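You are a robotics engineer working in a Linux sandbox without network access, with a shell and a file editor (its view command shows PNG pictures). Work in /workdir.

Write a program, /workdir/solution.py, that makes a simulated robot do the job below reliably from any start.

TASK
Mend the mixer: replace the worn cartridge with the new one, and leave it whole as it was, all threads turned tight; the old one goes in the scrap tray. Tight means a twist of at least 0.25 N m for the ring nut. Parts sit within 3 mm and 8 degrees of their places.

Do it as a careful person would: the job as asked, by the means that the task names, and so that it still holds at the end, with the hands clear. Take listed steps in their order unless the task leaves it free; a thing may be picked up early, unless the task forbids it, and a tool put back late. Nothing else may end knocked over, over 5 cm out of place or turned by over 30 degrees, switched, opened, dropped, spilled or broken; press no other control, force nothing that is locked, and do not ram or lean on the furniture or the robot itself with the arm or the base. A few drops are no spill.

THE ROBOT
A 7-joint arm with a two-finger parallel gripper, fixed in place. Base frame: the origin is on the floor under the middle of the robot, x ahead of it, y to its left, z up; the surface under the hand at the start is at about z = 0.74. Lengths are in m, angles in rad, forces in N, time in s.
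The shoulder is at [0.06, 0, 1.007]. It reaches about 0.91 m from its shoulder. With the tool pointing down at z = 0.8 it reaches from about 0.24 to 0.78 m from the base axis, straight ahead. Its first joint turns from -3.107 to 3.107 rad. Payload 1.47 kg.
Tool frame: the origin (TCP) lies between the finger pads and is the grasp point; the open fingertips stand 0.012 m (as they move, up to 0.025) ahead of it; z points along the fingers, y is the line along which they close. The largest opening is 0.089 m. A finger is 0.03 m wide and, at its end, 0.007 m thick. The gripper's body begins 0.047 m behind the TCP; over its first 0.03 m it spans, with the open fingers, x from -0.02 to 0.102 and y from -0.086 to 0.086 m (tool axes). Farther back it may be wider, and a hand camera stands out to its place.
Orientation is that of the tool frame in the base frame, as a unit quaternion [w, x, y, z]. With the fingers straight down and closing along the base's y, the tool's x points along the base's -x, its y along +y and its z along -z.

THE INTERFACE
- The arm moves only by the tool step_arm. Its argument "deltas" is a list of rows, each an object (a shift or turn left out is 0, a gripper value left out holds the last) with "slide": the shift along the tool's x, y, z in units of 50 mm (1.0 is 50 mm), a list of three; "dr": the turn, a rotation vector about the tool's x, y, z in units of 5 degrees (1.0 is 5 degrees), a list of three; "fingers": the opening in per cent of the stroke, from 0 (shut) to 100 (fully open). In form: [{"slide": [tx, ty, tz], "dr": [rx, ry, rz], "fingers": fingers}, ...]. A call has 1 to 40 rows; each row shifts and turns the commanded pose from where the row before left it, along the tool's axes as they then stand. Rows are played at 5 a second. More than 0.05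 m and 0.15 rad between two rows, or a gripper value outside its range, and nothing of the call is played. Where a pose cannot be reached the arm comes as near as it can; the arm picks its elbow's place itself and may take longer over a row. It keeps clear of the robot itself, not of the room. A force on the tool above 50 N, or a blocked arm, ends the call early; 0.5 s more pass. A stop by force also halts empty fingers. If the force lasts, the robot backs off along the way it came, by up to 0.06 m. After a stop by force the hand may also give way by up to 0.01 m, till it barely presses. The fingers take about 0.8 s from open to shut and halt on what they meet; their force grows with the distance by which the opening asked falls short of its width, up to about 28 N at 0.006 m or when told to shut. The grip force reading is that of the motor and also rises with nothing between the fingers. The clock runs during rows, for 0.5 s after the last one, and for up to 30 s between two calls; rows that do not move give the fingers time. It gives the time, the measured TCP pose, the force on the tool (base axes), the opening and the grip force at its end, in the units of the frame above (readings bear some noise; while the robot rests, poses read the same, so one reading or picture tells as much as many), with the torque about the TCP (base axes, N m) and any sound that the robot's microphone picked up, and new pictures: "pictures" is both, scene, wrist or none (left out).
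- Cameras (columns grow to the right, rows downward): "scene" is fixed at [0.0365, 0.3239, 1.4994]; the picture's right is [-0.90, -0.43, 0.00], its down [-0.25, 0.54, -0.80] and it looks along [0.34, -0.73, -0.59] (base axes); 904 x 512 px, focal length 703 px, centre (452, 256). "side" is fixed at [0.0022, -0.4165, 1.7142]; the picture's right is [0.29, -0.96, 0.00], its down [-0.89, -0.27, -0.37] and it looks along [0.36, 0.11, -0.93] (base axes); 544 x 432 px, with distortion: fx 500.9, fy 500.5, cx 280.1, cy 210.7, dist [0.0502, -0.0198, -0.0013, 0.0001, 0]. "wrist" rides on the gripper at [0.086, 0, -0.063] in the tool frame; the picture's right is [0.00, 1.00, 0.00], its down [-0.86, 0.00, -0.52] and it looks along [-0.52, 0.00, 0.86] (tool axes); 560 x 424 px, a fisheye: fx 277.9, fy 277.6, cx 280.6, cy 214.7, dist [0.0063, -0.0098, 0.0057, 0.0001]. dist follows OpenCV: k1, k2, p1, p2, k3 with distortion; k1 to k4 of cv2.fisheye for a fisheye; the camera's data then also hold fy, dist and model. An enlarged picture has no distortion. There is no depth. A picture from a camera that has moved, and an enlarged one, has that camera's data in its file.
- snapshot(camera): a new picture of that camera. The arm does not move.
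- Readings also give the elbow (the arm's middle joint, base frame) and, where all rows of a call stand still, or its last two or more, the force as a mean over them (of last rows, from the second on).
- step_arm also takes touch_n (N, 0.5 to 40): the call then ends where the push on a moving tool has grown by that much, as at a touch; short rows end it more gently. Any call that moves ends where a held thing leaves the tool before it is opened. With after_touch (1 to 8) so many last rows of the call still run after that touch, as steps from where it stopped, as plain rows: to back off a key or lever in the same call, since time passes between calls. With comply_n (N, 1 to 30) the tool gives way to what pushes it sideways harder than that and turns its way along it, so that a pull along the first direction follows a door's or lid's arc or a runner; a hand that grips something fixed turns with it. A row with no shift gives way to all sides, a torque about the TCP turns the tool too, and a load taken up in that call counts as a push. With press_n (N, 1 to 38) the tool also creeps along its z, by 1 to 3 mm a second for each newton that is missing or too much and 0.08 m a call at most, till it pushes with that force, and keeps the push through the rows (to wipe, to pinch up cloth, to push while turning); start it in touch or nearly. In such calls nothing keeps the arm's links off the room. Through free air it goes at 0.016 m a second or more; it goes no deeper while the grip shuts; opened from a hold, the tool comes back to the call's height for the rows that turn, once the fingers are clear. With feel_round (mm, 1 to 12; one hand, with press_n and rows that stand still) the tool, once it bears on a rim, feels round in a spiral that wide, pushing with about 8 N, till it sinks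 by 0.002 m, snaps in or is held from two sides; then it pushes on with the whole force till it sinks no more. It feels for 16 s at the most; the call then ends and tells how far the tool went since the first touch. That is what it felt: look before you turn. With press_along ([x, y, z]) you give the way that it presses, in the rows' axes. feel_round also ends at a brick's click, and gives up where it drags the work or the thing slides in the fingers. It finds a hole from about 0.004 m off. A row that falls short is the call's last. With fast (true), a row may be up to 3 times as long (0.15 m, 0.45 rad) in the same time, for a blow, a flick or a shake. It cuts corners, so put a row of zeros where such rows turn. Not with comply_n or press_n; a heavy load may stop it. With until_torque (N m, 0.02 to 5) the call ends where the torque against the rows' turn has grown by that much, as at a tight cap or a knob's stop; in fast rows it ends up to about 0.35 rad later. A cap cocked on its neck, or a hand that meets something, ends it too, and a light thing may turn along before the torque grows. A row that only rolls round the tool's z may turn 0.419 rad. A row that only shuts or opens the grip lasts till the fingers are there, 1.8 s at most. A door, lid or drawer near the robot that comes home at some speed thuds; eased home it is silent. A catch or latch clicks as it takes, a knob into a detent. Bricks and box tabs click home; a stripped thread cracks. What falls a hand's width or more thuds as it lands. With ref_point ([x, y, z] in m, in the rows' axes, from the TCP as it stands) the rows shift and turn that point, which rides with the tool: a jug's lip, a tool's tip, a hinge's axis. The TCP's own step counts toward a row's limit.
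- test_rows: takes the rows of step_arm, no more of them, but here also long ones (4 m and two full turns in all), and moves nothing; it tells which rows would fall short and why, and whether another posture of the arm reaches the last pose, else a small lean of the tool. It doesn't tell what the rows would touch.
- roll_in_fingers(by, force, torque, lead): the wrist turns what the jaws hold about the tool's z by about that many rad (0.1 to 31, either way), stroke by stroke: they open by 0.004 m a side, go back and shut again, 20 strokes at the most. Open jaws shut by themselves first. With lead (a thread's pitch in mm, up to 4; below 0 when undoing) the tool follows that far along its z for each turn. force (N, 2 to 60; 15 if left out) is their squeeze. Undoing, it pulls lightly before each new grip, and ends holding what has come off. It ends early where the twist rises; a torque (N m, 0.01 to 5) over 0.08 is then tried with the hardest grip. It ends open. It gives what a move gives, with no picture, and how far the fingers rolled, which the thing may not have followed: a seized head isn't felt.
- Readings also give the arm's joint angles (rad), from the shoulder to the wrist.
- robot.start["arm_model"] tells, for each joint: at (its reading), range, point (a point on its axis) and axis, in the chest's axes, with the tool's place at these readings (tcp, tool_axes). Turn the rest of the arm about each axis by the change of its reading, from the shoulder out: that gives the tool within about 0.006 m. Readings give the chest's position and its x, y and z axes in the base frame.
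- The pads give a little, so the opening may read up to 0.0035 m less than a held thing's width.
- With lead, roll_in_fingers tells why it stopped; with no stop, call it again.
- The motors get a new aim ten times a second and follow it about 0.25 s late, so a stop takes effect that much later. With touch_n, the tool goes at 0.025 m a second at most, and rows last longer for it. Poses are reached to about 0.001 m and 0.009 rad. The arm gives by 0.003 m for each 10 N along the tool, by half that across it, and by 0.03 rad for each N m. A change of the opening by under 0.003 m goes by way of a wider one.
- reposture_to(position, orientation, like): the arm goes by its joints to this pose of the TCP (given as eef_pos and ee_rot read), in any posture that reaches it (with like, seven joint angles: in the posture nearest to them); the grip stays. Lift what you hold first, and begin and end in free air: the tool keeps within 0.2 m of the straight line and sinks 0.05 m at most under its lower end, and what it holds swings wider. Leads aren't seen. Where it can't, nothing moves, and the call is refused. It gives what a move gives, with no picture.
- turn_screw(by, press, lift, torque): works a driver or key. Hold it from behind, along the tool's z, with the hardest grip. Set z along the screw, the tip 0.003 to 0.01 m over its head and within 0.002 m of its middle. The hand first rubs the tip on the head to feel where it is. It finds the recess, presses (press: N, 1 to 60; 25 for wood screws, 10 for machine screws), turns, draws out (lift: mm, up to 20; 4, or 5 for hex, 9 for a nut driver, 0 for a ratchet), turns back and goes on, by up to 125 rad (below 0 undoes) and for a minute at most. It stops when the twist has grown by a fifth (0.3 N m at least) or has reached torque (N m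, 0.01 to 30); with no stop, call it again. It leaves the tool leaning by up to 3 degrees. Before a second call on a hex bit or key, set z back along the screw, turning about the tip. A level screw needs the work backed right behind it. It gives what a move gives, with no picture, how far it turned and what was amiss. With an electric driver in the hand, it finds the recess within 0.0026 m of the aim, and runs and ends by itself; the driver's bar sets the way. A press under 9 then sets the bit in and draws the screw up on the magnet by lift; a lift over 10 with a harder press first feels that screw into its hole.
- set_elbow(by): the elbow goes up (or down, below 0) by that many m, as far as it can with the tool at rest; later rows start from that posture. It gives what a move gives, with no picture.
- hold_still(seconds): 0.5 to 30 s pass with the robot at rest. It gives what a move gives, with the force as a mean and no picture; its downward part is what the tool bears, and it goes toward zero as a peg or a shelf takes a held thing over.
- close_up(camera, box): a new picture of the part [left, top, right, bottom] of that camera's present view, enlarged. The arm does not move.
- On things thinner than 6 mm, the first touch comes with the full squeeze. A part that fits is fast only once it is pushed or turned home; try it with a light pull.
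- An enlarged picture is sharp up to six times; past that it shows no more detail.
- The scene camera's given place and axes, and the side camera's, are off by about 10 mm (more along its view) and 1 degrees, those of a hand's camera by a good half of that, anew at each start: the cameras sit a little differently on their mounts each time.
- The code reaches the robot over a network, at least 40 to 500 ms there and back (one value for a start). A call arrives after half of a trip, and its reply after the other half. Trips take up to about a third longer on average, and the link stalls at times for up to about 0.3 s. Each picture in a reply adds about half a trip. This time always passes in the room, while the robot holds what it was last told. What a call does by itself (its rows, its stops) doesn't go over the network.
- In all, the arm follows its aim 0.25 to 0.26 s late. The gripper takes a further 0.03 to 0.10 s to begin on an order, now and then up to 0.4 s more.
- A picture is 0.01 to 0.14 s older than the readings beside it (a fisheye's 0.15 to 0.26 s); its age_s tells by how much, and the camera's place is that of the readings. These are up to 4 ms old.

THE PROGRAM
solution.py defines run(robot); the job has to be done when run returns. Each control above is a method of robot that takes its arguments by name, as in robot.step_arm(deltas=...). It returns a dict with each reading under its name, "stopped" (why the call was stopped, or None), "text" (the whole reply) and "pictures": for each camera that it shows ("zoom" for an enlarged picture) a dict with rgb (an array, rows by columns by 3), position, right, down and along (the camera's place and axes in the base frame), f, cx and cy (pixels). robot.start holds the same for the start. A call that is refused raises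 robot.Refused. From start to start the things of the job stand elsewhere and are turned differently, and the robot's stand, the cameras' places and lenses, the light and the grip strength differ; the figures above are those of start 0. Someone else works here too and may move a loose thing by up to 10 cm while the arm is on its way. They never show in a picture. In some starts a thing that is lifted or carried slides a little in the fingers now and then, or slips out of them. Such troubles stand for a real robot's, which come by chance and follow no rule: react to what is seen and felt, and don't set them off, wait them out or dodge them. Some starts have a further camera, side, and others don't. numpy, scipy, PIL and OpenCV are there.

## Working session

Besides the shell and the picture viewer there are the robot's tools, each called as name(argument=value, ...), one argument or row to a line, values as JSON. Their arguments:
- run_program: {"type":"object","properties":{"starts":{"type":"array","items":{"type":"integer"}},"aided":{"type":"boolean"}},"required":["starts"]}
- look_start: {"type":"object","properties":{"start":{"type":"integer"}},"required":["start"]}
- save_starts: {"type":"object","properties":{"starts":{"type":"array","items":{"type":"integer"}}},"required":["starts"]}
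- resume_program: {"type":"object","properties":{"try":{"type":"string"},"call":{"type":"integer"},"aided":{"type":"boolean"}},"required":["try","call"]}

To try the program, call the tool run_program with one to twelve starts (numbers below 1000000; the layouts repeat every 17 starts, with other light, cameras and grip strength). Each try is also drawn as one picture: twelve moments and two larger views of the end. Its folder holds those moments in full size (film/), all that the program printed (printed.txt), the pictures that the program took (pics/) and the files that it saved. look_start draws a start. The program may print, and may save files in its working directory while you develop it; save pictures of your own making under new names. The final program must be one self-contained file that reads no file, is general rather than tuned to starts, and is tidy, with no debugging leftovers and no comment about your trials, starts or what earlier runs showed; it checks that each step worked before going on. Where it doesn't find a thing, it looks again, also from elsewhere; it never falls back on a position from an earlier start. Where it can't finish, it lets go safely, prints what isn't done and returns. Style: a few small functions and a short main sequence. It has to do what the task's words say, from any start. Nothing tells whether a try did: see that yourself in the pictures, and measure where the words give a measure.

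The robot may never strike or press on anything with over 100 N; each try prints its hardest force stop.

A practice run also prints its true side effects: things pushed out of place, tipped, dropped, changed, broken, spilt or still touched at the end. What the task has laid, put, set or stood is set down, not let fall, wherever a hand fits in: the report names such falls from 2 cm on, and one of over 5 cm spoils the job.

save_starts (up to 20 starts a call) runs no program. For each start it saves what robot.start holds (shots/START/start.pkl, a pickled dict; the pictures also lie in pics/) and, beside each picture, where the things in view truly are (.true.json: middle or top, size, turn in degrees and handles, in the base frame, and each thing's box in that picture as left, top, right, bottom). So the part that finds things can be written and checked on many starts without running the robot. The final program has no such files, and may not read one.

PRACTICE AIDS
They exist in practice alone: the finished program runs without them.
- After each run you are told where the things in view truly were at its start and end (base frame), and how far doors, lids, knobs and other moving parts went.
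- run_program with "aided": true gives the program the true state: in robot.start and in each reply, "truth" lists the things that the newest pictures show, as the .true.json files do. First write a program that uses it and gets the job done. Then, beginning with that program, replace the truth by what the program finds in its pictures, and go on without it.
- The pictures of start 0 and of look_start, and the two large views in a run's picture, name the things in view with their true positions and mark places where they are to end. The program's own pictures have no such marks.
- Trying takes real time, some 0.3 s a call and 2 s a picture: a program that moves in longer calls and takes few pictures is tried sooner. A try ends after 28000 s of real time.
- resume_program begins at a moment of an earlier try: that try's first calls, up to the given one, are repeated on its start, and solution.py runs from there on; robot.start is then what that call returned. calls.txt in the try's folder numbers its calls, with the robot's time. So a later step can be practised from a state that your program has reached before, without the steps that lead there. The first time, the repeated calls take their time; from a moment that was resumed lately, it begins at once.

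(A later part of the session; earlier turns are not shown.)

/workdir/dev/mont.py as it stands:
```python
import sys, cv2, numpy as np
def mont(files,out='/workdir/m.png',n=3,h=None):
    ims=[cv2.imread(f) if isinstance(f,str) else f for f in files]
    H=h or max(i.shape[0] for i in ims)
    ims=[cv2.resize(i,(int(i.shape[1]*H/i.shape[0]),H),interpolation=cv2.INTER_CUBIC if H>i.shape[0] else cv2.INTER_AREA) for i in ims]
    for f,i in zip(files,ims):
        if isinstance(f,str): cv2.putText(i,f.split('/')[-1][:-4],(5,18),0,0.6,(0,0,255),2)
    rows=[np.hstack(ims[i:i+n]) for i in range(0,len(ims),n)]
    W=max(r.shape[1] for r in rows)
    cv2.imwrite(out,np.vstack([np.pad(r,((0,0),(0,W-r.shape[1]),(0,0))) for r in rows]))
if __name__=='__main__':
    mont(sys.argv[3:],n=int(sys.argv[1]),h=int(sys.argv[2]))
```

```bash
cd /workdir && cat src/e_job.py
```

```text
# ---------------------------------------------------------------- the job

Grip = namedtuple("Grip", "part offset yaw")  # the part's foot in tool axes; its yaw less the tool's
PITCH = 0.0015
STROKE = 4.4  # the hand's turn for one grip of the nut
THREAD_LENGTH = 0.0044
TIGHT = 0.25  # N m
SEAT_TOLERANCE = 0.0015


class Job:
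    def __init__(self, arm, eye, bench):
        self.arm, self.eye, self.bench = arm, eye, bench
        self.mixer = bench.mixer

    def rise(self):
        self.arm.go(self.arm.level(self.mixer[2] + TRAVEL_HEIGHT))

    def travel(self, place, yaw, height=TRAVEL_HEIGHT):
        """Go over a place. Wide turns are made over the mixer, where the hand has room all round."""
        arm = self.arm
        if apart(place, SHOULDER) > REACH:
            raise Setback(f"{np.round(place, 3)} is out of reach")
        if arm.pos[2] < self.mixer[2] + TRAVEL_HEIGHT - 0.01:
            self.rise()
        arm.raise_elbow()
        if abs(roll_at(self.mixer, yaw) - roll_at(self.mixer, arm.yaw)) > 0.25:
            if apart(arm.pos, self.mixer) > 0.01:
                arm.go(self.mixer + height * UP)
            arm.go(self.mixer + height * UP, yaw)
        arm.go(place + height * UP, yaw)

    def scan(self, pattern):
        """Look all over the mat, from over the mixer and then from beside it; yields what each view shows."""
        for shift, rolls in ((0, (2.3, 0.8, -0.8, -2.3)), (0.07, (-2.6, -1.55, -0.5, 0.5, 1.55, 2.6))):
            for roll in rolls:
                yaw = bearing(self.mixer) - roll
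                place = self.mixer - shift * heading(yaw)
                self.travel(place if apart(place, SHOULDER) < EASY_REACH else self.mixer, yaw, SURVEY_HEIGHT)
                yield best_find(self.bench, [self.eye.look()], pattern, margin=0.03 + shift)

    def visit(self, pattern, known, choose_pose):
        """Go over a thing on the mat, following it if it has been moved and seeking it if it is lost.
        Gives it and the pose chosen for it, or None."""
        for known in chain([known], self.scan(pattern)):
            for _ in range(4 if known else 0):
                place, yaw = choose_pose(known)
                self.travel(place, yaw)
                found = find_on_mat(self.bench, self.eye.look(known.place, 0.14), pattern, known.place, 0.11)
                if not found:
                    self.bench.failed_yaws.append(yaw)
                    break
                if apart(found.place, known.place) < 0.007 \
                        and abs(wrap(found.yaw - known.yaw, pattern.period or np.pi)) < 0.2:
                    return found, place, yaw
                known = found
        return None

    def close_on(self, part):
        if abs(self.arm.fingers(0) - part.width) > 0.0025:
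            raise Setback(f"the {part.name} is not between the fingers as it should be")

    def grasp(self, part, foot, part_yaw, yaw):
        """Come down round a part from straight above, and grip it."""
        arm = self.arm
        target = foot + (part.hold + tip_length(part.width)) * UP
        arm.settle(target + 0.035 * UP, yaw)
        arm.sink(target, yaw)
        self.close_on(part)
        return Grip(part, arm.rot.T @ (foot - arm.pos) * [1, 0, 1], wrap(part_yaw - yaw_of(arm.rot)))

    def lift(self, grip):
        self.arm.grip = grip
        self.arm.go(self.arm.level(self.arm.pos[2] + 0.012), step=0.003)
        self.rise()

    def take(self, part, found, yaw):
        """Grip and lift a thing on the mat. A yaw at which that fails is avoided the next time."""
        self.bench.failed_yaws.append(yaw)
        grip = self.grasp(part, found.place, found.yaw, yaw)
        self.bench.failed_yaws.clear()
        self.lift(grip)

    def find_standing(self, part):
        """Go over a part on the mat, standing it up first if it has toppled; gives the yaw for gripping it."""
        bench = self.bench
        for _ in range(3):
            sighting = self.visit(part.pattern, bench.lying.pop(part), lambda found: bench.grip_pose(part, found))
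            if sighting:
                bench.lying[part], _, yaw = sighting
                return yaw
            self.turn_over(part)
        raise Setback(f"the {part.name} does not stand up")

    def pick_from_mat(self, part):
        arm, bench = self.arm, self.bench
        yaw = self.find_standing(part)
        known = bench.lying[part]
        arm.fingers(part.width + FINGER_PLAY)
        arm.sink(known.place + (part.hold + tip_length(part.width) + 0.055) * UP)
        view = self.eye.look(known.place + part.height * 0.6 * UP, 0.045)
        found = find_on_mat(bench, view, part.pattern, known.place, 0.015, leeway=0.35)
        if not found:
            bench.failed_yaws.append(yaw)
            raise Setback(f"the {part.name} is no longer where it was")
        self.take(part, found, yaw + wrap(found.yaw - known.yaw, part.flats) if part.flats else yaw)

    def pick_from_mixer(self, part):
        arm, bench = self.arm, self.bench
        yaw = self.mixer_yaw(0)
        self.travel(self.mixer, bearing(self.mixer) - STROKE / 2 if part is NUT else yaw)
        excess = feel_top(arm, self.mixer, part)
        if excess < -SEAT_TOLERANCE:
            bench.lying[part] = None
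            return self.pick_from_mat(part)
        arm.fingers(part.width + FINGER_PLAY)
        grip = self.grasp(part, self.mixer + (part.seat + excess) * UP, bench.yaw, arm.yaw)
        if part is NUT:
            self.unscrew()
        self.lift(grip)

    def mixer_yaw(self, offset):
        """A tool yaw along the spout, forward or back, plus an offset, that the wrist allows."""
        yaw = self.bench.yaw + offset
        return yaw if abs(roll_at(self.mixer, yaw)) < ROLL_LIMIT else yaw + np.pi

    def pick(self, part):
        """Take up a part from where it was last known to be."""
        if part in self.bench.lying:
            self.pick_from_mat(part)
        else:
            self.pick_from_mixer(part)

    def over(self, foot, yaw):
        """The TCP's place that brings the held part's foot to a point."""
        return foot - down(yaw) @ self.arm.grip.offset

    def let_go(self):
        self.arm.fingers(self.arm.grip.part.width + FINGER_PLAY)
        self.arm.go(self.arm.level(self.arm.pos[2] + 0.045), step=0.015)

    def set_down(self, place):
        """Lower the held part until it stands, and let go."""
        arm = self.arm
        target = self.over(place, arm.yaw)
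        arm.go(target + (SLIDE_ROOM + 0.004) * UP)
        if not arm.lower(target[2] - 0.008, 4) or arm.pos[2] > target[2] + SLIDE_ROOM:
            raise Setback(f"the {arm.grip.part.name} did not come to stand")
        self.let_go()

    def park(self):
        """Stand the held part on a free spot of the mat."""
        grip = self.arm.grip
        for _ in range(TRIES):
            place, yaw = self.bench.parking_pose(grip)
            self.travel(place, yaw)
            if self.bench.still_free(self.eye.look(), grip, place, yaw):
                self.bench.lying[grip.part] = Found(1, place, yaw + grip.yaw if grip.part.flats else 0)
                return self.set_down(place)
        raise Setback(f"no spot was free for the {grip.part.name}")

    def turn_over(self, part):
        """Seek a part that has toppled, carry it to a free spot and stand it up there."""
        arm, bench = self.arm, self.bench
        sighting = self.visit(part.fallen, None, bench.carrying_pose)
        if not sighting:
            raise Setback(f"the {part.name} was not found")
        found, _, yaw = sighting
        view = self.eye.look(found.place + 0.02 * UP, 0.06)
        bench.lying[part] = find_on_mat(bench, view, part.pattern, found.place, 0.03)
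        if bench.lying[part]:
            return
        toppled = TOPPLED[found.posture]
        skew = wrap(yaw - found.yaw - toppled.twist, toppled.flats) if toppled.flats else 0
        if found.posture != LEVER_DOWN:  # unless they hold the round hub, the fingers turn the part square
            found = found._replace(yaw=found.yaw + skew)
        arm.fingers(toppled.width + FINGER_PLAY + 0.03 * abs(skew))
        arm.sink(found.place + 0.08 * UP)
        self.take(toppled, found, yaw)
        place, yaw = bench.turning_pose(found.posture)
        self.travel(place, yaw - arm.grip.yaw if toppled.flats else yaw)
        self.set_down(place)
        self.travel(place, yaw)
        for x, height in toppled.turns:
            self.quarter_turn(toppled._replace(width=toppled.girth), place + x * heading(yaw), height)
        bench.lying[part] = Found(1, place, yaw)

    def quarter_turn(self, toppled, foot, height):
        """Grip a thing at a height over a point with the hand leaning one way; set it down leaning the other."""
        arm = self.arm
        arm.fingers(toppled.width + FINGER_PLAY)
        arm.lean = -0.52
        grip = foot + height * UP - tip_length(toppled.width) * down(arm.yaw, arm.lean)[:, 2]
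        arm.settle(grip + 0.04 * UP)
        arm.sink(grip)
        self.close_on(toppled)
        arm.grip = Grip(toppled, None, None)
        arm.go(grip + 0.015 * UP, step=0.004)
        arm.lean = 1.0
        arm.go(grip + 0.015 * UP, step=0.004)
        arm.move(arm.level(foot[2] + 0.02), step=0.001, touch_n=3)
        arm.play([{}] * 6, press_n=8, press_along=(-UP @ arm.rot).tolist())  # it settles flat as the grip eases
        arm.fingers(toppled.width + FINGER_PLAY)
        arm.go(arm.pos - 0.028 * heading(arm.yaw) + 0.002 * UP, step=0.004)
        arm.lean = 0
        self.rise()

    def remove(self, part):
        """Take a part off the mixer and park it."""
        if not self.arm.grip:
            self.pick(part)
        self.park()

    def make_room(self, part):
        """See how things lie round a part by now, and park those elsewhere that are in the way."""
        bench, near = self.bench, self.bench.lying[part].place
        self.travel(*bench.grip_pose(part, bench.lying[part]))
        view = self.eye.look(near, 0.14)
        for other in bench.lying.keys() - {WORN}:
            bench.lying[other] = find_on_mat(bench, view, other.pattern, near, 0.11) or bench.lying[other]
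        for other in bench.in_the_way(part):
            self.remove(other)

    def scrap(self):
        """Take the worn cartridge out and stand it in the tray."""
        bench = self.bench
        if not self.arm.grip:
            self.pick(WORN)
        sighting = self.visit(TRAY_RIM, bench.tray, bench.tray_pose)
        if not sighting:
            raise Setback("the scrap tray was not found")
        bench.tray, place, _ = sighting
        bench.lying[WORN] = Found(1, place, 0)
        bench.failed_yaws.clear()
        self.set_down(place + 0.004 * UP)
        self.rise()
        if not self.eye.look(place + 0.03 * UP, 0.07).find(WORN_BODY, place + 0.004 * UP, 0.012, leeway=0.25):
            raise Setback("the worn cartridge does not show in the tray")

    def insert(self):
        """Bring the held part onto its place on the mixer, feeling for the way in, and let go."""
        arm, grip = self.arm, self.arm.grip
        part, yaw = grip.part, self.mixer_yaw(-grip.yaw if grip.part.flats else 0)
        self.travel(self.mixer, yaw)
        self.bench.lying.pop(part, None)
        home = self.over(self.mixer + (part.seat + THREAD_LENGTH * (part is NUT)) * UP, yaw)
        above = self.over(self.mixer + (part.rim + SLIDE_ROOM) * UP, yaw)
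        slack = SLIDE_ROOM if part is NEW else 0.002  # a cartridge that deep is in the bore
        arm.snapped = False
        for _ in range(3):
            arm.settle(above, yaw)
            arm.lower(home[2] - 0.005, 6)
            for _ in range(2):
                if not arm.snapped and arm.pos[2] > home[2] + slack:
                    arm.play([{}] * 4, press_n=10, feel_round=5)
            if arm.snapped or arm.pos[2] < home[2] + max(slack, 0.011):
                return self.let_go()
            arm.go(arm.level(above[2]), step=0.01)
        raise Setback(f"the {part.name} does not go onto the mixer")

    def install(self, part):
        """Fit a part, push it home with the fingertips, and make sure that it is seated."""
        arm = self.arm
        if arm.grip or (part not in self.bench.lying and self.stands_on_mixer(part)):
            self.remove(part)
        if self.bench.lying[part]:
            self.make_room(part)
        self.pick_from_mat(part)
        self.insert()
        if part is NUT:
            self.screw_on()
        for force, seconds in ((10, 0), (10, 30), (25, 60)):
            if abs(feel_top(arm, self.mixer, part, force, seconds)) > SEAT_TOLERANCE:
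                raise Setback(f"the {part.name} is not seated")
            if arm.snapped or part not in (DOME, HANDLE):
                return
        if part is DOME:
            raise Setback("the dome has not snapped on")

    def stands_on_mixer(self, part):
        self.travel(self.mixer, self.mixer_yaw(0))
        if feel_top(self.arm, self.mixer, part) < -SEAT_TOLERANCE:
            self.bench.lying[part] = None
        return part not in self.bench.lying

    def regrip_nut(self, z, roll):
        """Open, wind the hand back to a roll of the last joint, and grip the nut again."""
        arm = self.arm
        arm.fingers(NUT.width + FINGER_PLAY)
        arm.spin(roll - roll_at(self.mixer, arm.yaw), step=0.4)
        arm.settle(np.array([*self.mixer[:2], z]))
        self.close_on(NUT)

    def unscrew(self):
        """Turn the gripped nut back, stroke by stroke, until it follows a light pull."""
        arm, z = self.arm, self.arm.pos[2]
        rise, grips = PITCH * STROKE / (2 * np.pi), []
        for stroke in range(1, 13):
            before = arm.pos, arm.rot
            arm.spin(-STROKE, rise)
            after = arm.pos, arm.rot
            arm.move(arm.level(arm.pos[2] + 0.007), step=0.001, touch_n=5)
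            if arm.pos[2] > after[0][2] + 0.004:
                return self.refine_axis(grips)
            grips += [before, after]
            self.regrip_nut(z + min(stroke * rise, THREAD_LENGTH), STROKE / 2)
        raise Setback("the ring nut does not come off")

    def refine_axis(self, grips):
        """Correct the mixer's place: the threaded nut drew each grip to its middle, along the tool's y."""
        if len(grips) >= 4:
            offsets = [rot[:2, 1] @ (pos - self.mixer)[:2] for pos, rot in grips]
            self.mixer[:2] += np.linalg.lstsq([rot[:2, 1] for _, rot in grips], offsets, rcond=None)[0]

    def centre_cartridge(self):
        """Rock the stem between loose fingers, ever less, which leaves the cartridge in the middle
        of its bore. The handle does not hold on a stem that stands off the middle."""
        arm = self.arm
        stem = self.mixer + (NEW.seat + NEW.hold + 0.002 + tip_length(NEW.width)) * UP
        arm.fingers(NUT.width + FINGER_PLAY)
        arm.go(stem, step=0.01)
        for offset in (0, np.pi / 2):
            arm.settle(stem, self.mixer_yaw(offset))
            arm.fingers(NEW.width + 0.003)
            middle = arm.rock(stem, [0.004] * 8)
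            arm.rock(middle, np.linspace(0.0035, 0.0021, 14))
            arm.fingers(NEW.width + FINGER_PLAY)

    def screw_on(self):
        """Run the nut down its thread and tighten it."""
        arm = self.arm
        seated = self.mixer[2] + NUT.seat + NUT.hold + tip_length(NUT.width)
        z = seated + THREAD_LENGTH
        for stroke in range(12):
            if stroke == 2:
                self.centre_cartridge()
            self.regrip_nut(z, -STROKE / 2)
            ran_freely = arm.spin(STROKE, step=0.2, press_n=4, until_torque=TIGHT)
            z = max(arm.pos[2], seated)
            if not ran_freely and self.tighten(seated):
                arm.fingers(NUT.width + FINGER_PLAY)
                return arm.go(arm.level(seated + 0.045), step=0.015)
        raise Setback("the ring nut does not get tight")

    def tighten(self, z):
        """Turn on in small steps until the fingers slip; tells whether the twist was high enough."""
        self.regrip_nut(z, -0.7)
        twists = []
        for _ in range(28):
            self.arm.spin(0.05)
            twists.append(self.arm.now["torque"][2])
        return np.convolve(twists, np.ones(4) / 4, "valid").max() > 1.25 * TIGHT

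    def recover(self):
        """After a setback: free the fingers unless they hold a part upright, and get clear."""
        arm = self.arm
        if arm.grip and isinstance(arm.grip.part, Toppled):
            arm.lower(self.mixer[2] + 0.02, 4)
            arm.grip = None
        if not arm.grip:
            arm.fingers(arm.now["opening"] + FINGER_PLAY)
        arm.lean = 0
        arm.move(arm.level(max(arm.pos[2], self.mixer[2] + TRAVEL_HEIGHT)), step=0.012)

    def attempt(self, step, *args):
        """Do a step, beginning it anew after setbacks; tells whether it is done."""
        for count in range(TRIES):
            try:
                if count:
                    self.recover()
                step(*args)
                return True
            except (Setback, self.arm.robot.Refused) as setback:
                print("Setback:", setback)
        return False

    def work(self, steps):
        """Do steps in their order; gives the names of those that are left undone."""
        while steps and self.attempt(*steps[0][1:]):
            steps = steps[1:]
        self.attempt(self.stand_clear)
        return [step[0] for step in steps]

    def stand_clear(self):
        self.recover()
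        if self.arm.grip:
            self.park()
        self.travel(self.mixer, self.arm.yaw, SURVEY_HEIGHT)


def run(robot):
    arm = Arm(robot)
    eye = Eye(arm)
    for _ in range(3):
        try:
            job = Job(arm, eye, survey(arm, eye))
            break
        except (Setback, robot.Refused) as setback:
            print("Setback:", setback)
            arm.move(arm.level(max(arm.pos[2], TABLE_GUESS + SURVEY_HEIGHT)))
    else:
        print("Not done: the mixer could not be measured, so nothing was touched.")
        return
    strip = [("take off the handle", job.remove, HANDLE),
             ("take off the dome", job.remove, DOME),
             ("unscrew the ring nut", job.remove, NUT)]
    swap = [("put the worn cartridge in the scrap tray", job.scrap),
            ("put in the new cartridge", job.install, NEW)]
    refit = [("screw the ring nut tight", job.install, NUT),
             ("put on the dome", job.install, DOME),
             ("put on the handle", job.install, HANDLE)]
    undone = job.work(strip + swap + refit)
    for _ in range(2):
        if not undone and not arm.snapped:
            print("The handle does not hold, so the cartridge is centred anew.")
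            undone = job.work(strip + refit)
    if not undone and not arm.snapped:
        undone = ["make the handle hold"]
    print("Not done: " + "; ".join(undone) if undone else "The mixer is mended.")
```

View /workdir/runs/073_start1028/film.png

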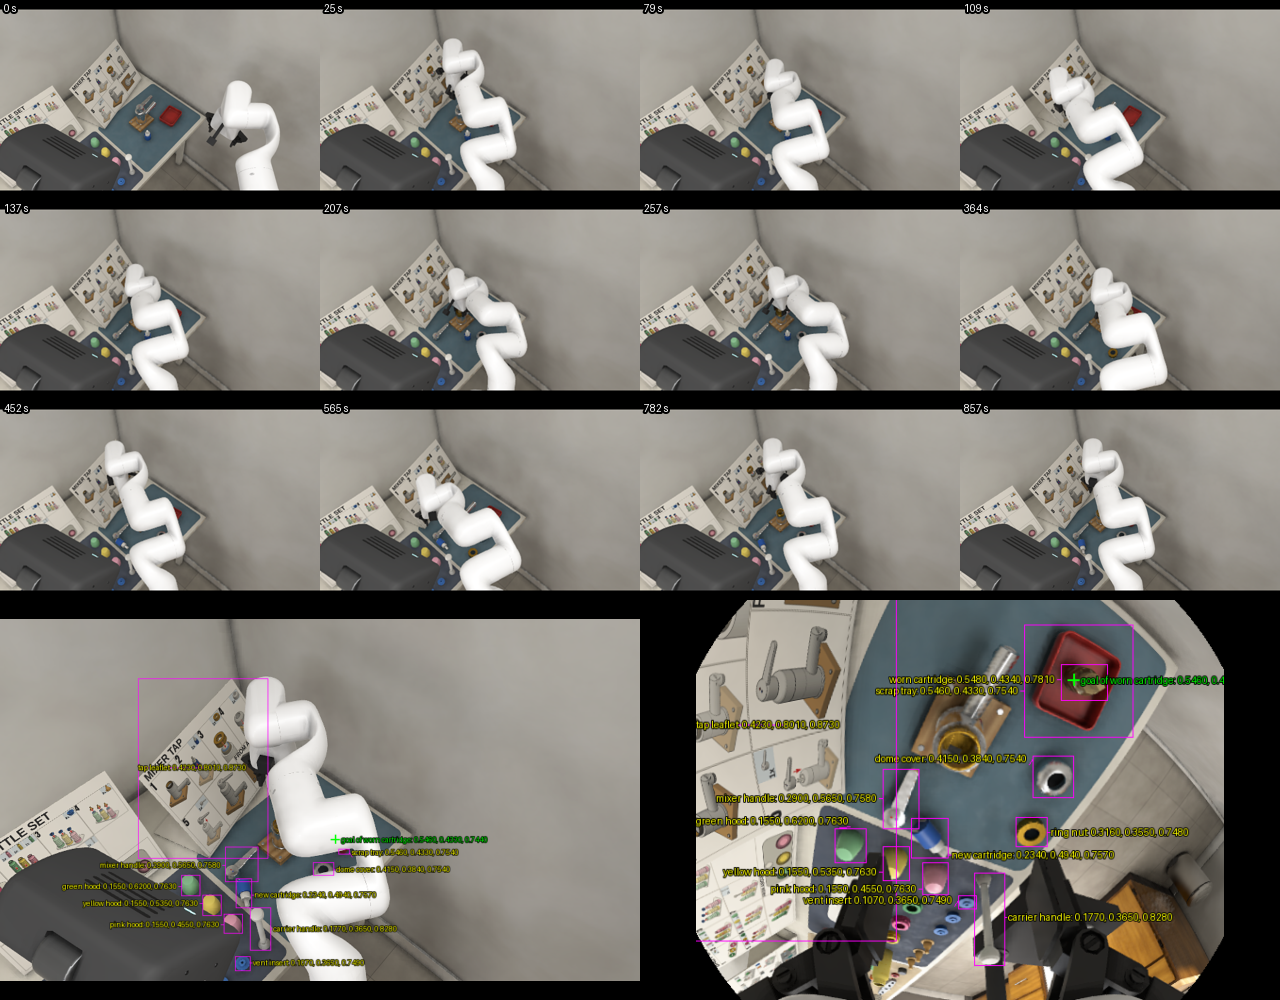

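```bash
cd /workdir && ls runs/073_start1028 runs/073_start1028/pics | tail -60 && sed -n 300,540p runs/073_start1028/calls.txt | cut -c1-170 | head -130
```

```text
429_wrist.json
429_wrist.png
433_wrist.json
433_wrist.png
437_zoom.json
437_zoom.png
439_zoom.json
439_zoom.png
453_wrist.json
453_wrist.png
457_wrist.json
457_wrist.png
461_wrist.json
461_wrist.png
465_wrist.json
465_wrist.png
470_wrist.json
470_wrist.png
475_wrist.json
475_wrist.png
480_wrist.json
480_wrist.png
485_wrist.json
485_wrist.png
490_wrist.json
490_wrist.png
495_wrist.json
495_wrist.png
499_wrist.json
499_wrist.png
504_zoom.json
504_zoom.png
506_zoom.json
506_zoom.png
520_wrist.json
520_wrist.png
524_wrist.json
524_wrist.png
529_wrist.json
529_wrist.png
533_wrist.json
533_wrist.png
537_wrist.json
537_wrist.png
542_wrist.json
542_wrist.png
547_wrist.json
547_wrist.png
552_wrist.json
552_wrist.png
557_wrist.json
557_wrist.png
562_wrist.json
562_wrist.png
567_wrist.json
567_wrist.png
571_zoom.json
571_zoom.png
573_zoom.json
573_zoom.png
300 527.7 s step_arm
301 529.1 s step_arm
302 529.9 s step_arm
303 530.0 s snapshot
304 531.7 s step_arm
305 533.9 s step_arm
306 535.3 s step_arm
307 536.1 s step_arm
308 536.2 s snapshot
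309 537.8 s step_arm
310 540.0 s step_arm
311 541.2 s step_arm
312 542.0 s step_arm
313 542.1 s snapshot
314 544.0 s reposture_to
315 545.4 s step_arm
316 547.6 s step_arm
317 548.5 s step_arm
318 549.4 s step_arm
319 549.5 s snapshot
320 551.1 s step_arm
321 551.9 s step_arm
322 552.7 s step_arm
323 552.8 s snapshot
324 558.3 s step_arm
325 560.1 s step_arm
326 560.9 s step_arm
327 561.0 s close_up
328 563.3 s step_arm
329 563.4 s close_up
330 564.9 s step_arm
331 572.7 s step_arm
332 573.5 s step_arm
333 574.4 s step_arm
334 575.2 s step_arm
335 577.6 s step_arm
336 579.2 s step_arm
337 580.8 s step_arm
338 584.6 s step_arm
339 586.6 s step_arm
340 590.6 s step_arm
341 591.4 s step_arm
342 592.2 s step_arm
343 592.3 s snapshot
344 595.6 s step_arm
345 596.4 s step_arm
346 597.2 s step_arm
347 597.3 s snapshot
348 600.6 s step_arm
349 601.4 s step_arm
350 602.2 s step_arm
351 602.3 s snapshot
352 605.6 s step_arm
353 606.4 s step_arm
354 607.2 s step_arm
355 607.3 s snapshot
356 609.0 s reposture_to
357 610.3 s step_arm
358 611.1 s step_arm
359 611.9 s step_arm
360 612.0 s snapshot
361 614.5 s step_arm
362 615.8 s step_arm
363 616.6 s step_arm
364 616.7 s snapshot
365 618.2 s step_arm
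366 620.5 s step_arm
367 621.9 s step_arm
368 622.7 s step_arm
369 622.8 s snapshot
370 624.5 s step_arm
371 626.8 s step_arm
372 628.0 s step_arm
373 628.8 s step_arm
374 628.9 s snapshot
375 630.7 s step_arm
376 632.9 s step_arm
377 634.1 s step_arm
378 634.9 s step_arm
379 635.0 s snapshot
380 636.7 s reposture_to
381 637.9 s step_arm
382 640.1 s step_arm
383 640.9 s step_arm
384 641.7 s step_arm
385 641.8 s snapshot
386 643.4 s step_arm
387 644.2 s step_arm
388 645.0 s step_arm
389 645.1 s snapshot
390 650.6 s step_arm
391 652.4 s step_arm
392 653.2 s step_arm
393 653.3 s close_up
394 655.7 s step_arm
395 655.8 s close_up
396 657.3 s step_arm
397 665.1 s step_arm
398 665.9 s step_arm
399 666.7 s step_arm
400 669.1 s step_arm
401 670.7 s step_arm
402 672.1 s step_arm
403 675.9 s step_arm
404 677.9 s step_arm
405 681.8 s step_arm
406 682.7 s step_arm
407 683.5 s step_arm
408 683.6 s snapshot
409 686.8 s step_arm
410 687.6 s step_arm
411 688.5 s step_arm
412 688.5 s snapshot
413 691.9 s step_arm
414 692.7 s step_arm
415 693.5 s step_arm
416 693.6 s snapshot
417 696.8 s step_arm
418 697.6 s step_arm
419 698.4 s step_arm
420 698.5 s snapshot
421 700.0 s step_arm
422 700.8 s step_arm
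423 701.6 s step_arm
424 701.7 s snapshot
425 702.9 s reposture_to
426 705.1 s step_arm
427 706.3 s step_arm
428 707.1 s step_arm
429 707.2 s snapshot
```

```bash
cd /workdir && cat src/a_head.py src/b_vision.py
```

```text
"""Replace the cartridge of a mixer tap.

Handle, dome and ring nut come off and are parked on the mat, the worn cartridge goes
into the scrap tray, the new one goes in, and the parts go back on in reverse order.
Lengths are in m and angles in rad; a yaw is the heading of a thing's (or the tool's) x.
"""
import re
from collections import namedtuple
from itertools import chain, product

import cv2
import numpy as np
from scipy.optimize import least_squares
from scipy.spatial.transform import Rotation

UP = np.array([0.0, 0.0, 1.0])
TRIES = 6


class Setback(Exception):
    """Something did not work; the step may be tried again."""


def wrap(angle, period=2 * np.pi):
    return (angle + period / 2) % period - period / 2


def heading(yaw):
    return np.array([np.cos(yaw), np.sin(yaw), 0.0])


def turn(vector):
    return Rotation.from_rotvec(vector).as_matrix()


def apart(a, b):
    """Distance on the table's plane."""
    return np.linalg.norm((np.asarray(a) - b)[..., :2], axis=-1)


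# ---------------------------------------------------------------- pictures

ANY = (-9, 9)
COLOURS = {  # bounds on the logarithms of red / blue, green / the other two, and brightness
    "mat": ((-0.46, -0.16), (0.005, 0.13), (-1.5, -0.2)),
    "wood": ((0.28, 0.95), (-0.16, 0.19), ANY),
    "brass": ((0.7, 9), (0.2, 9), (-1.0, 9)),
    "gleam": ((0.15, 9), (0.065, 9), (-0.1, 9)),  # brass that mirrors a lamp
    "warm": ((0.25, 9), (-0.16, 9), ANY),  # brass or brown, in any light
    "red": ((0.17, 9), (-9, -0.09), ANY),
    "blue": ((-9, -0.45), (-9, 0.06), ANY),
    "indigo": ((-9, -0.15), (-9, -0.035), ANY),
    "silver": ((-0.13, 0.2), (-0.06, 0.06), (-0.6, 9)),
}
SOFTNESS = (0.025, 0.01, 0.08)
MAT_RGB = np.array([0.42, 0.51, 0.56])  # as a share of white

# An outline is a level box with rounded corners (a circle by default) that has its colours
# inside, or with sign -1 outside.
Outline = namedtuple("Outline", "colours height radius box offset sign", defaults=((0, 0), (0, 0), 1))
Found = namedtuple("Found", "score place yaw posture", defaults=[None])


class Pattern:
    """A thing's outlines in each of its postures, the width of the cells in which it is sought,
    and the turn after which it looks the same (0 if it is round)."""

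    def __init__(self, postures, cell, period, least_score, yaw_steps=24):
        self.postures, self.cell, self.period = postures, cell, period
        self.least_score, self.yaw_steps = least_score, yaw_steps
        self.outlines = [outline for posture in postures for outline in posture]
        self.size = max(np.hypot(*np.add(o.box, np.abs(o.offset))) + o.radius for o in self.outlines)


BOARD = Pattern([[Outline("wood", 0.012, 0.047), Outline("mat", 0.012, 0.052, sign=-1)]], 0.008, 0, 0.36)
DOT_HEIGHT = 0.0276
DOTS = Pattern([[Outline("red", DOT_HEIGHT, 0.0017, offset=(0, 0.004)),
                 Outline("indigo", DOT_HEIGHT, 0.0017, offset=(0, -0.004))]], 0.0008, 2 * np.pi, 0.55)
DOME_TOP = Pattern([[Outline("silver", 0.0295, 0.014, sign=-1),
                     Outline("silver", 0.023, 0.0255)]], 0.0012, 0, 0.45)
NUT_TOP = Pattern([[Outline("brass gleam", 0.017, 0.013, sign=-1),
                    Outline("brass gleam", 0.017, 0.024)]], 0.0012, 0, 0.62)
NEW_BODY = Pattern([[Outline("blue", 0.002, 0.0175), Outline("silver", 0.040, 0.012),
                     Outline("silver", 0.057, 0.012)]], 0.0012, 0, 0.3)
WORN_BODY = Pattern([[Outline("wood", 0.002, 0.0175), Outline("wood", 0.040, 0.0175)]], 0.0012, 0, 0.42)
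TRAY_RIM = Pattern([[Outline("red", 0.028, 0.01, box=(0.035, 0.045))]], 0.002, np.pi, 0.4)

# Toppled parts. One that lies on its side has its top along x.
LEVER_LEFT, LEVER_RIGHT = ((Outline("silver", 0.036, 0.003, box=(0.0105, 0.013)),
                            Outline("silver", 0.023, 0.0025, box=(0, 0.016), offset=(0.007, side * 0.038)),
                            Outline("silver", 0.016, 0.0025, box=(0, 0.016), offset=(0.007, side * 0.070)))
                           for side in (1, -1))
LEVER_DOWN = Outline("silver", 0.029, 0.0185), Outline("silver", 0.005, 0.008, box=(0, 0.026), offset=(0, 0.055))
HOLLOW_UP = Outline("silver", 0.029, 0.027), Outline("silver", 0.001, 0.0135, sign=-1)
THREAD_UP = Outline("warm", 0.017, 0.024), Outline("warm", 0.003, 0.013, sign=-1)
NEW_DOWN, WORN_DOWN = ((Outline(body, 0.02, 0.002, box=(0.018, 0.0155)),
                        Outline(stem, 0.02, 0.002, box=(0.015, 0.007), offset=(0.038, 0)))
                       for body, stem in (("blue", "silver"), ("warm", "warm")))
HANDLE_FALLEN = Pattern([LEVER_LEFT, LEVER_RIGHT, LEVER_DOWN], 0.002, 2 * np.pi, 0.5, yaw_steps=90)
DOME_FALLEN = Pattern([HOLLOW_UP], 0.0012, 0, 0.38)
NUT_FALLEN = Pattern([THREAD_UP], 0.0012, 0, 0.35)
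NEW_FALLEN = Pattern([NEW_DOWN], 0.002, 2 * np.pi, 0.35, yaw_steps=60)
WORN_FALLEN = Pattern([WORN_DOWN], 0.002, 2 * np.pi, 0.42, yaw_steps=60)


def grid(centre, half, cell):
    """A level square of points round a centre; its rows go along y, its columns along x."""
    n = int(np.ceil(half / cell))
    x, y = np.meshgrid(*[np.arange(-n, n + 1) * cell] * 2)
    return centre + np.dstack([x, y, np.zeros_like(x)])


def project(camera, points):
    """The pixels at which a camera shows points of the base frame."""
    x, y, z = ((points - camera["position"]) @ camera[axis] for axis in ("right", "down", "along"))
    k = camera.get("dist")
    if camera.get("model") == "fisheye":
        r = np.hypot(x, y) + 1e-9
        angle = np.arctan2(r, z)
        scale = angle * np.polyval([*k[3::-1], 1], angle ** 2) / r
    else:
        scale = 1 / np.maximum(z, 1e-3)
        if k is not None:
            scale = scale * np.polyval([k[1], k[0], 1], np.minimum((x * x + y * y) * scale ** 2, 1))
    return np.stack([camera["cx"] + camera["f"] * x * scale,
                     camera["cy"] + camera.get("fy", camera["f"]) * y * scale], -1)


def resample(camera, image, points):
    """An image's values at a 2-d array of points; NaN where they lie outside of it."""
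    pixels = (project(camera, points) - 0.5).astype(np.float32)
    return cv2.remap(image, pixels, None, cv2.INTER_LINEAR, borderValue=(np.nan,) * 3)


def brightest_white(rgb):
    """The colour of the picture's brightest fifth, which is taken to be white."""
    pixels = rgb[::3, ::3].reshape(-1, 3).astype(float)
    pixels = pixels[pixels.max(1) < 250]
    level = pixels.min(1)
    return np.median(pixels[level >= np.percentile(level, 80)], 0)


class View:
    """A picture with its colours balanced."""

    def __init__(self, camera, white=None):
        self.camera = camera
        self.rgb = cv2.GaussianBlur(camera["rgb"].astype(np.float32), (0, 0), 0.8)
        white = brightest_white(camera["rgb"]) if white is None else white
        shares = np.minimum(self.rgb / white, 255 / white.max())  # burnt-out highlights stay white
        r, g, b = np.log(shares + 0.03).astype(np.float32).transpose(2, 0, 1)
        self.tones = np.dstack([r - b, g - (r + b) / 2, (r + g + b) / 3])

    def shows(self, colours, points):
        """How well each point has one of the named colours, from 0 to 1; 0 outside the picture."""
        tones = resample(self.camera, self.tones, points)[:, :, None]
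        low, high = np.moveaxis([COLOURS[name] for name in colours.split()], -1, 0)
        inside = (np.minimum(tones - low, high - tones) / SOFTNESS).min(-1).max(-1)
        return np.nan_to_num(0.5 + 0.5 * np.tanh(inside / 2)).astype(np.float32)

    def match(self, pattern, near, reach, cell, soft, yaws, allowed):
        """The best fit of a pattern whose foot stands level with near and within reach of it."""
        places, patch = grid(near, reach, cell), grid(np.zeros(3), pattern.size + 3 * soft, cell)
        half = (len(places) + len(patch) - 2.5) / 2 * cell
        plans = {o: self.shows(o.colours, grid(near + o.height * UP, half, cell)) for o in pattern.outlines}
        best, mask = Found(0, near, 0), allowed(places)
        for posture, yaw in product(pattern.postures, yaws):
            local = (patch @ turn(yaw * UP))[..., :2]
            fits = [cv2.matchTemplate(plans[o], edge_filter(o, local, soft), cv2.TM_CCORR) for o in posture]
            scores = mask * np.prod(np.maximum(fits, 0), 0) ** (1 / len(fits))
            if scores.max() > best.score:
                best = Found(scores.max(), places.reshape(-1, 3)[scores.argmax()], yaw, posture)
        return best

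    def find(self, pattern, near, reach, allowed=lambda places: 1, leeway=0):
        """Where a pattern is, sought first roughly and then finely; None if it is not there.
        Leeway is the share by which it may fall short of its least score."""
        cell, steps = pattern.cell, pattern.yaw_steps
        yaws = np.arange(steps) * pattern.period / steps if pattern.period else [0]
        rough = self.match(pattern, near, reach, cell, 1.5 * cell, yaws, allowed)
        if rough.score < (1 - leeway) * pattern.least_score:
            return None
        yaws = rough.yaw + np.linspace(-1, 1, 1000 // steps) * pattern.period / steps if pattern.period else [0]
        fine = self.match(pattern, rough.place, 2 * cell, cell / 8, cell, yaws, allowed)
        return fine._replace(score=rough.score)


def box_distance(points, half):
    """Signed distance of 2-d points from the edge of a box round the origin."""
    beyond = np.abs(points) - half
    return np.linalg.norm(np.maximum(beyond, 0), axis=-1) + np.minimum(beyond.max(-1), 0)


def edge_filter(outline, points, soft):
    """Weights that give the mean just inside an outline less the mean just outside it."""
    depth = outline.sign * (outline.radius - box_distance(points - outline.offset, outline.box)) / soft
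    weights = depth * np.exp(-depth ** 2 / 2)
    inner, outer = np.maximum(weights, 0), np.maximum(-weights, 0)
    return (inner / inner.sum() - outer / outer.sum()).astype(np.float32)


def cartridge_yaw(view, foot):
    """The heading of the two white marks on the new cartridge's shoulder; None if none shows."""
    angles = np.radians(np.arange(360))
    ring = np.array([[foot + r * heading(a) + 0.040 * UP for a in angles] for r in (0.0140, 0.0148, 0.0156)])
    blue = view.shows("blue", ring).mean(0)
    blue = np.mean([np.roll(blue, shift) for shift in range(-4, 5)], 0)
    marks = np.maximum(np.minimum(np.roll(blue, 12), np.roll(blue, -12)) - blue, 0).reshape(2, 180).sum(0)
    weights = marks * (np.abs(wrap(angles[:180] - angles[marks.argmax()], np.pi)) < 0.15)
    return np.angle(weights @ np.exp(2j * angles[:180])) / 2 if marks.max() > 0.2 else None
```

```bash
cd /workdir && cat src/c_arm.py; ls runs/073_start1028; ls runs/073_start1028/pics | grep zoom.png | tr '\n' ' '; cat dev/resume.py
```

```text
# ---------------------------------------------------------------- the arm and its camera

SHOULDER = np.array([0.06, 0.0, 0.0])
FULL_OPENING = 0.0889
ROLL_LIMIT = 2.7
EASY_REACH, REACH = 0.685, 0.713  # with the tool pointing down: high over the mat, and just over it


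def down(yaw, lean=0.0):
    """The orientation of the tool pointing down, or leaning so that its camera side rises."""
    return turn(yaw * UP) @ turn([0, -lean, 0]) @ np.diag([1.0, -1.0, -1.0])


def yaw_of(rot):
    return np.arctan2(rot[1, 0] + rot[0, 1], rot[0, 0] - rot[1, 1])


def bearing(place):
    """The heading of a place from the shoulder."""
    return np.arctan2(place[..., 1], place[..., 0] - SHOULDER[0])


def roll_at(place, yaw):
    """The angle of the last joint with the elbow up and the tool pointing down."""
    return wrap(bearing(place) - yaw)


def tip_length(opening):
    """How far the fingertips stand ahead of the TCP."""
    return np.sqrt(0.055 ** 2 - (opening / 2 - 0.009) ** 2) - 0.030


def row(start, end):
    """The row of step_arm that leads from one pose to another."""
    (pos, rot), (to_pos, to_rot) = start, end
    return {"slide": (rot.T @ (to_pos - pos) / 0.05).tolist(),
            "dr": (Rotation.from_matrix(rot.T @ to_rot).as_rotvec(degrees=True) / 5).tolist()}


class Arm:
    """Moves in the base frame, with the tool pointing down unless a lean is set."""

    def __init__(self, robot):
        self.robot, self.now = robot, robot.start
        self.aim = self.pos, self.rot  # estimate of the pose that the robot was last told
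        self.grip, self.lean = None, 0.0
        self.snapped = False  # whether the latest snap or pop heard was a snap

    @property
    def pos(self):
        return np.array(self.now["eef_pos"])

    @property
    def rot(self):
        return Rotation.from_quat(np.roll(self.now["ee_rot"], -1)).as_matrix()

    @property
    def yaw(self):
        return yaw_of(self.aim[1])

    def reachable(self, pos):
        """The point itself, or the highest one below it that the tool can reach."""
        level = self.robot.start["chest position"][2] - 0.247
        room = np.sqrt(max(0.644 ** 2 - (apart(pos, SHOULDER) - 0.076) ** 2, 0.05 ** 2))
        return np.array([pos[0], pos[1], min(pos[2], level + room)])

    def play(self, rows, **options):
        """Play rows; tells whether they ran to their end."""
        for first in range(0, len(rows), 40):
            self.now = self.robot.step_arm(deltas=rows[first:first + 40], **options)
            for sound in re.findall("snap|pop", str(self.now.get("heard"))):
                self.snapped = sound == "snap"
            if self.now["stopped"]:
                break
        pos, rot = self.aim
        trust = 1 if self.now["stopped"] or "press_n" in options or np.linalg.norm(self.pos - pos) > 0.003 else 0.5
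        self.aim = (pos + trust * (self.pos - pos),
                    rot @ turn(trust * Rotation.from_matrix(rot.T @ self.rot).as_rotvec()))
        if self.grip and self.now["opening"] < self.grip.part.width - 0.005:
            part, self.grip = self.grip.part, None
            raise Setback(f"the {part.name} slipped out of the fingers")
        return not self.now["stopped"]

    def move(self, pos, yaw=None, step=0.03, **options):
        """Move in a line, rolling the way that keeps the last joint in its range."""
        start, rot = self.aim
        yaw = self.yaw if yaw is None else yaw
        roll = self.now["joint angles"][6]
        roll += wrap(roll_at(start, self.yaw) - roll)
        swing = wrap(bearing(pos) - bearing(start)) + roll - roll_at(pos, yaw)
        tilt = Rotation.from_matrix(rot @ down(self.yaw, self.lean).T).as_rotvec()
        count = int(max(np.linalg.norm(pos - start) / step, (abs(swing) + np.linalg.norm(tilt)) / 0.135)) + 1
        poses = [self.aim] + [(self.reachable(start + t * (pos - start)),
                               turn((1 - t) * tilt) @ down(self.yaw + t * swing, self.lean))
                              for t in np.arange(1, count + 1) / count]
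        if max(np.linalg.norm(b[0] - a[0]) for a, b in zip(poses, poses[1:])) > 0.049 and step > 0.002:
            return self.move(pos, yaw, step / 2, **options)
        self.aim = poses[-1]
        return self.play([row(a, b) for a, b in zip(poses, poses[1:])], **options)

    def go(self, pos, yaw=None, step=None):
        """Move through free air, gently when carrying, and make sure of having arrived."""
        yaw = self.yaw if yaw is None else yaw
        step = step or (0.012 if self.grip else 0.03)
        for _ in range(3):
            if not self.move(pos, yaw, step) and "left the tool" not in self.now["stopped"]:
                break
            if np.linalg.norm(self.pos - self.reachable(pos)) < 0.007 and abs(wrap(yaw_of(self.rot) - yaw)) < 0.05:
                return
        raise Setback(f"the hand did not get to {np.round(pos, 3)}")

    def settle(self, pos, yaw=None, within=0.0007):
        """Go to a pose and correct what is left of the error sideways."""
        yaw = self.yaw if yaw is None else yaw
        for _ in range(20):
            self.go(pos, yaw)
            if apart(self.pos, pos) < within:
                return
            if np.linalg.norm(self.now["force"]) > 15:
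                raise Setback("the hand leans on something")

    def sink(self, pos, yaw=None):
        """Go down slowly to a pose, stopping at whatever is in the way."""
        for _ in range(3):
            self.move(pos, yaw, step=0.004, touch_n=7)
            if self.pos[2] < pos[2] + 0.003:
                return
        raise Setback("the hand met something on its way down")

    def level(self, z):
        """The point at a height over or under the tool."""
        return np.array([*self.aim[0][:2], z])

    def lower(self, z, force):
        """Go down until the tool bears on something with a force; False if it gets to z instead."""
        for _ in range(TRIES):
            self.move(self.level(z), step=0.002, touch_n=5)
            if self.pos[2] < z + 0.002:
                return False
            self.play([{}] * 6, press_n=force)
            if self.now["force"][2] > force / 2:
                return True
        return False

    def spin(self, angle, rise=0.0, step=0.3, **options):
        """Roll the tool, clockwise as seen from above; tells whether it went all the way."""
        count = int(np.ceil(abs(angle) / step))
        pos, rot = self.aim
        self.aim = pos + rise * UP, rot @ turn(angle * UP)
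        return self.play([row((pos, rot), (pos + rise / count * UP, rot @ turn(angle / count * UP)))] * count,
                         **options)

    def rock(self, middle, reaches):
        """Move to and fro along the tool's y; gives the middle between the places reached."""
        across, ends = heading(self.yaw + np.pi / 2), []
        for count, reach in enumerate(reaches):
            self.move(middle + (-1) ** count * reach * across, step=0.004)
            ends.append((self.pos - middle) @ across)
        self.move(middle)
        return middle + np.mean(ends) * across

    def fingers(self, opening):
        """Shut or open the fingers, which lets go of what they held; gives the opening reached."""
        self.grip = None
        self.play([{"fingers": min(100, 100 * opening / FULL_OPENING)}, {}, {}])
        return self.now["opening"]

    def raise_elbow(self):
        """Bring the elbow back over the arm if it has swung aside, where it would cost reach."""
        if abs(self.now["joint angles"][2]) > 0.5:
            like = [float(bearing(self.pos)), 0.2, 0, 1.6, 0, 1.4, float(roll_at(self.pos, self.yaw))]
            try:
                self.now = self.robot.reposture_to(position=self.now["eef_pos"],
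                                                   orientation=self.now["ee_rot"], like=like)
                self.aim = self.pos, self.rot
            except self.robot.Refused:
                pass


def corrected(camera, rot, error):
    """A hand camera's data with the error of its mount (shift and turn, tool axes) taken out."""
    twist = turn(rot @ error[3:])
    axes = {axis: twist @ camera[axis] for axis in ("right", "down", "along")}
    return dict(camera, position=camera["position"] + rot @ error[:3], **axes)


class Eye:
    """The wrist camera."""

    def __init__(self, arm):
        self.arm, self.white, self.error = arm, None, np.zeros(6)
        self.first = arm.now["pictures"]["wrist"], arm.pos, arm.rot

    def look(self, point=None, radius=None):
        """A new picture: the whole of it, or enlarged round a point."""
        arm = self.arm
        arm.play([{}])
        if point is None:
            camera = arm.robot.snapshot(camera="wrist")["pictures"]["wrist"]
        else:
            camera = arm.robot.close_up(camera="wrist", box=self.box(point, radius))["pictures"]["zoom"]
        return View(corrected(camera, arm.rot, self.error), self.white)

    def box(self, point, radius):
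        """The part of the present picture that shows the surroundings of a point."""
        camera, pos, rot = self.first
        point = pos + rot @ self.arm.rot.T @ (point - self.arm.pos)
        size = np.array(camera["rgb"].shape[1::-1])
        half = int(np.clip(camera["f"] * radius / np.linalg.norm(point - camera["position"]), 45, 160))
        centre = np.clip(project(camera, point).astype(int), half, size - half)
        return [*(centre - half).tolist(), *(centre + half).tolist()]

    def balance(self, view, mixer):
        """Take the colour balance from the mat round the mixer."""
        points = grid(mixer, 0.15, 0.005)
        colours = resample(view.camera, view.rgb, points)[apart(points, mixer) > 0.07]
        self.white = np.nanmedian(colours, 0) / MAT_RGB


calls.txt
film
film.png
pics
printed.txt
solution.py
010_zoom.png 014_zoom.png 020_zoom.png 026_zoom.png 032_zoom.png 037_zoom.png 041_zoom.png 045_zoom.png 203_zoom.png 212_zoom.png 218_zoom.png 223_zoom.png 227_zoom.png 239_zoom.png 242_zoom.png 300_zoom.png 302_zoom.png 368_zoom.png 370_zoom.png 437_zoom.png 439_zoom.png 504_zoom.png 506_zoom.png 571_zoom.png 573_zoom.png """resume.py 'RUN[,RUN..]' BODY.py : builds solution.py that restores the bench of the run whose mixer is nearest and runs BODY"""
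import sys, json, subprocess, base64, zlib
data = []
for run in sys.argv[1].split(','):
    eye = [l for l in open(f'/workdir/runs/{run}/log.txt') if l.startswith('EYE')][-1][4:].strip()
    data.append((eye, base64.b64encode(zlib.compress(open(f'/workdir/runs/{run}/bench.pkl', 'rb').read())).decode()))
open('/tmp/x_res.py', 'w').write(f'''
_DATA = {data!r}
def _job(robot, k=0):
    import pickle, base64, zlib
    robot.start['pictures'] = robot.snapshot(camera='wrist')['pictures']
    arm = Arm(robot); eye = Eye(arm); e = _json.loads(_DATA[k][0]); eye.error, eye.white = np.array(e[0]), np.array(e[1])
    d = pickle.loads(zlib.decompress(base64.b64decode(_DATA[k][1]))); b = Bench.__new__(Bench); vars(b).update(d)
    b.away = heading(b.yaw + np.pi / 2) * np.sign(b.mixer @ heading(b.yaw + np.pi / 2))
    b.tray = b.tray and Found(*b.tray); b.lying = {{p: f and Found(*f) for p in (NEW,) for f in [d['lying'].get(p.name)]}}
    _p('EYE', _DATA[k][0])
    return Job(arm, eye, b)
''' + open(sys.argv[2]).read())
subprocess.run(['/workdir/dev/build.sh', '/tmp/x_res.py'])
```

```bash
cd /workdir && P=runs/073_start1028/pics; python3 dev/mont.py 4 330 $(ls $P/*zoom.png | tail -12) && echo ok
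```

```text
ok
```

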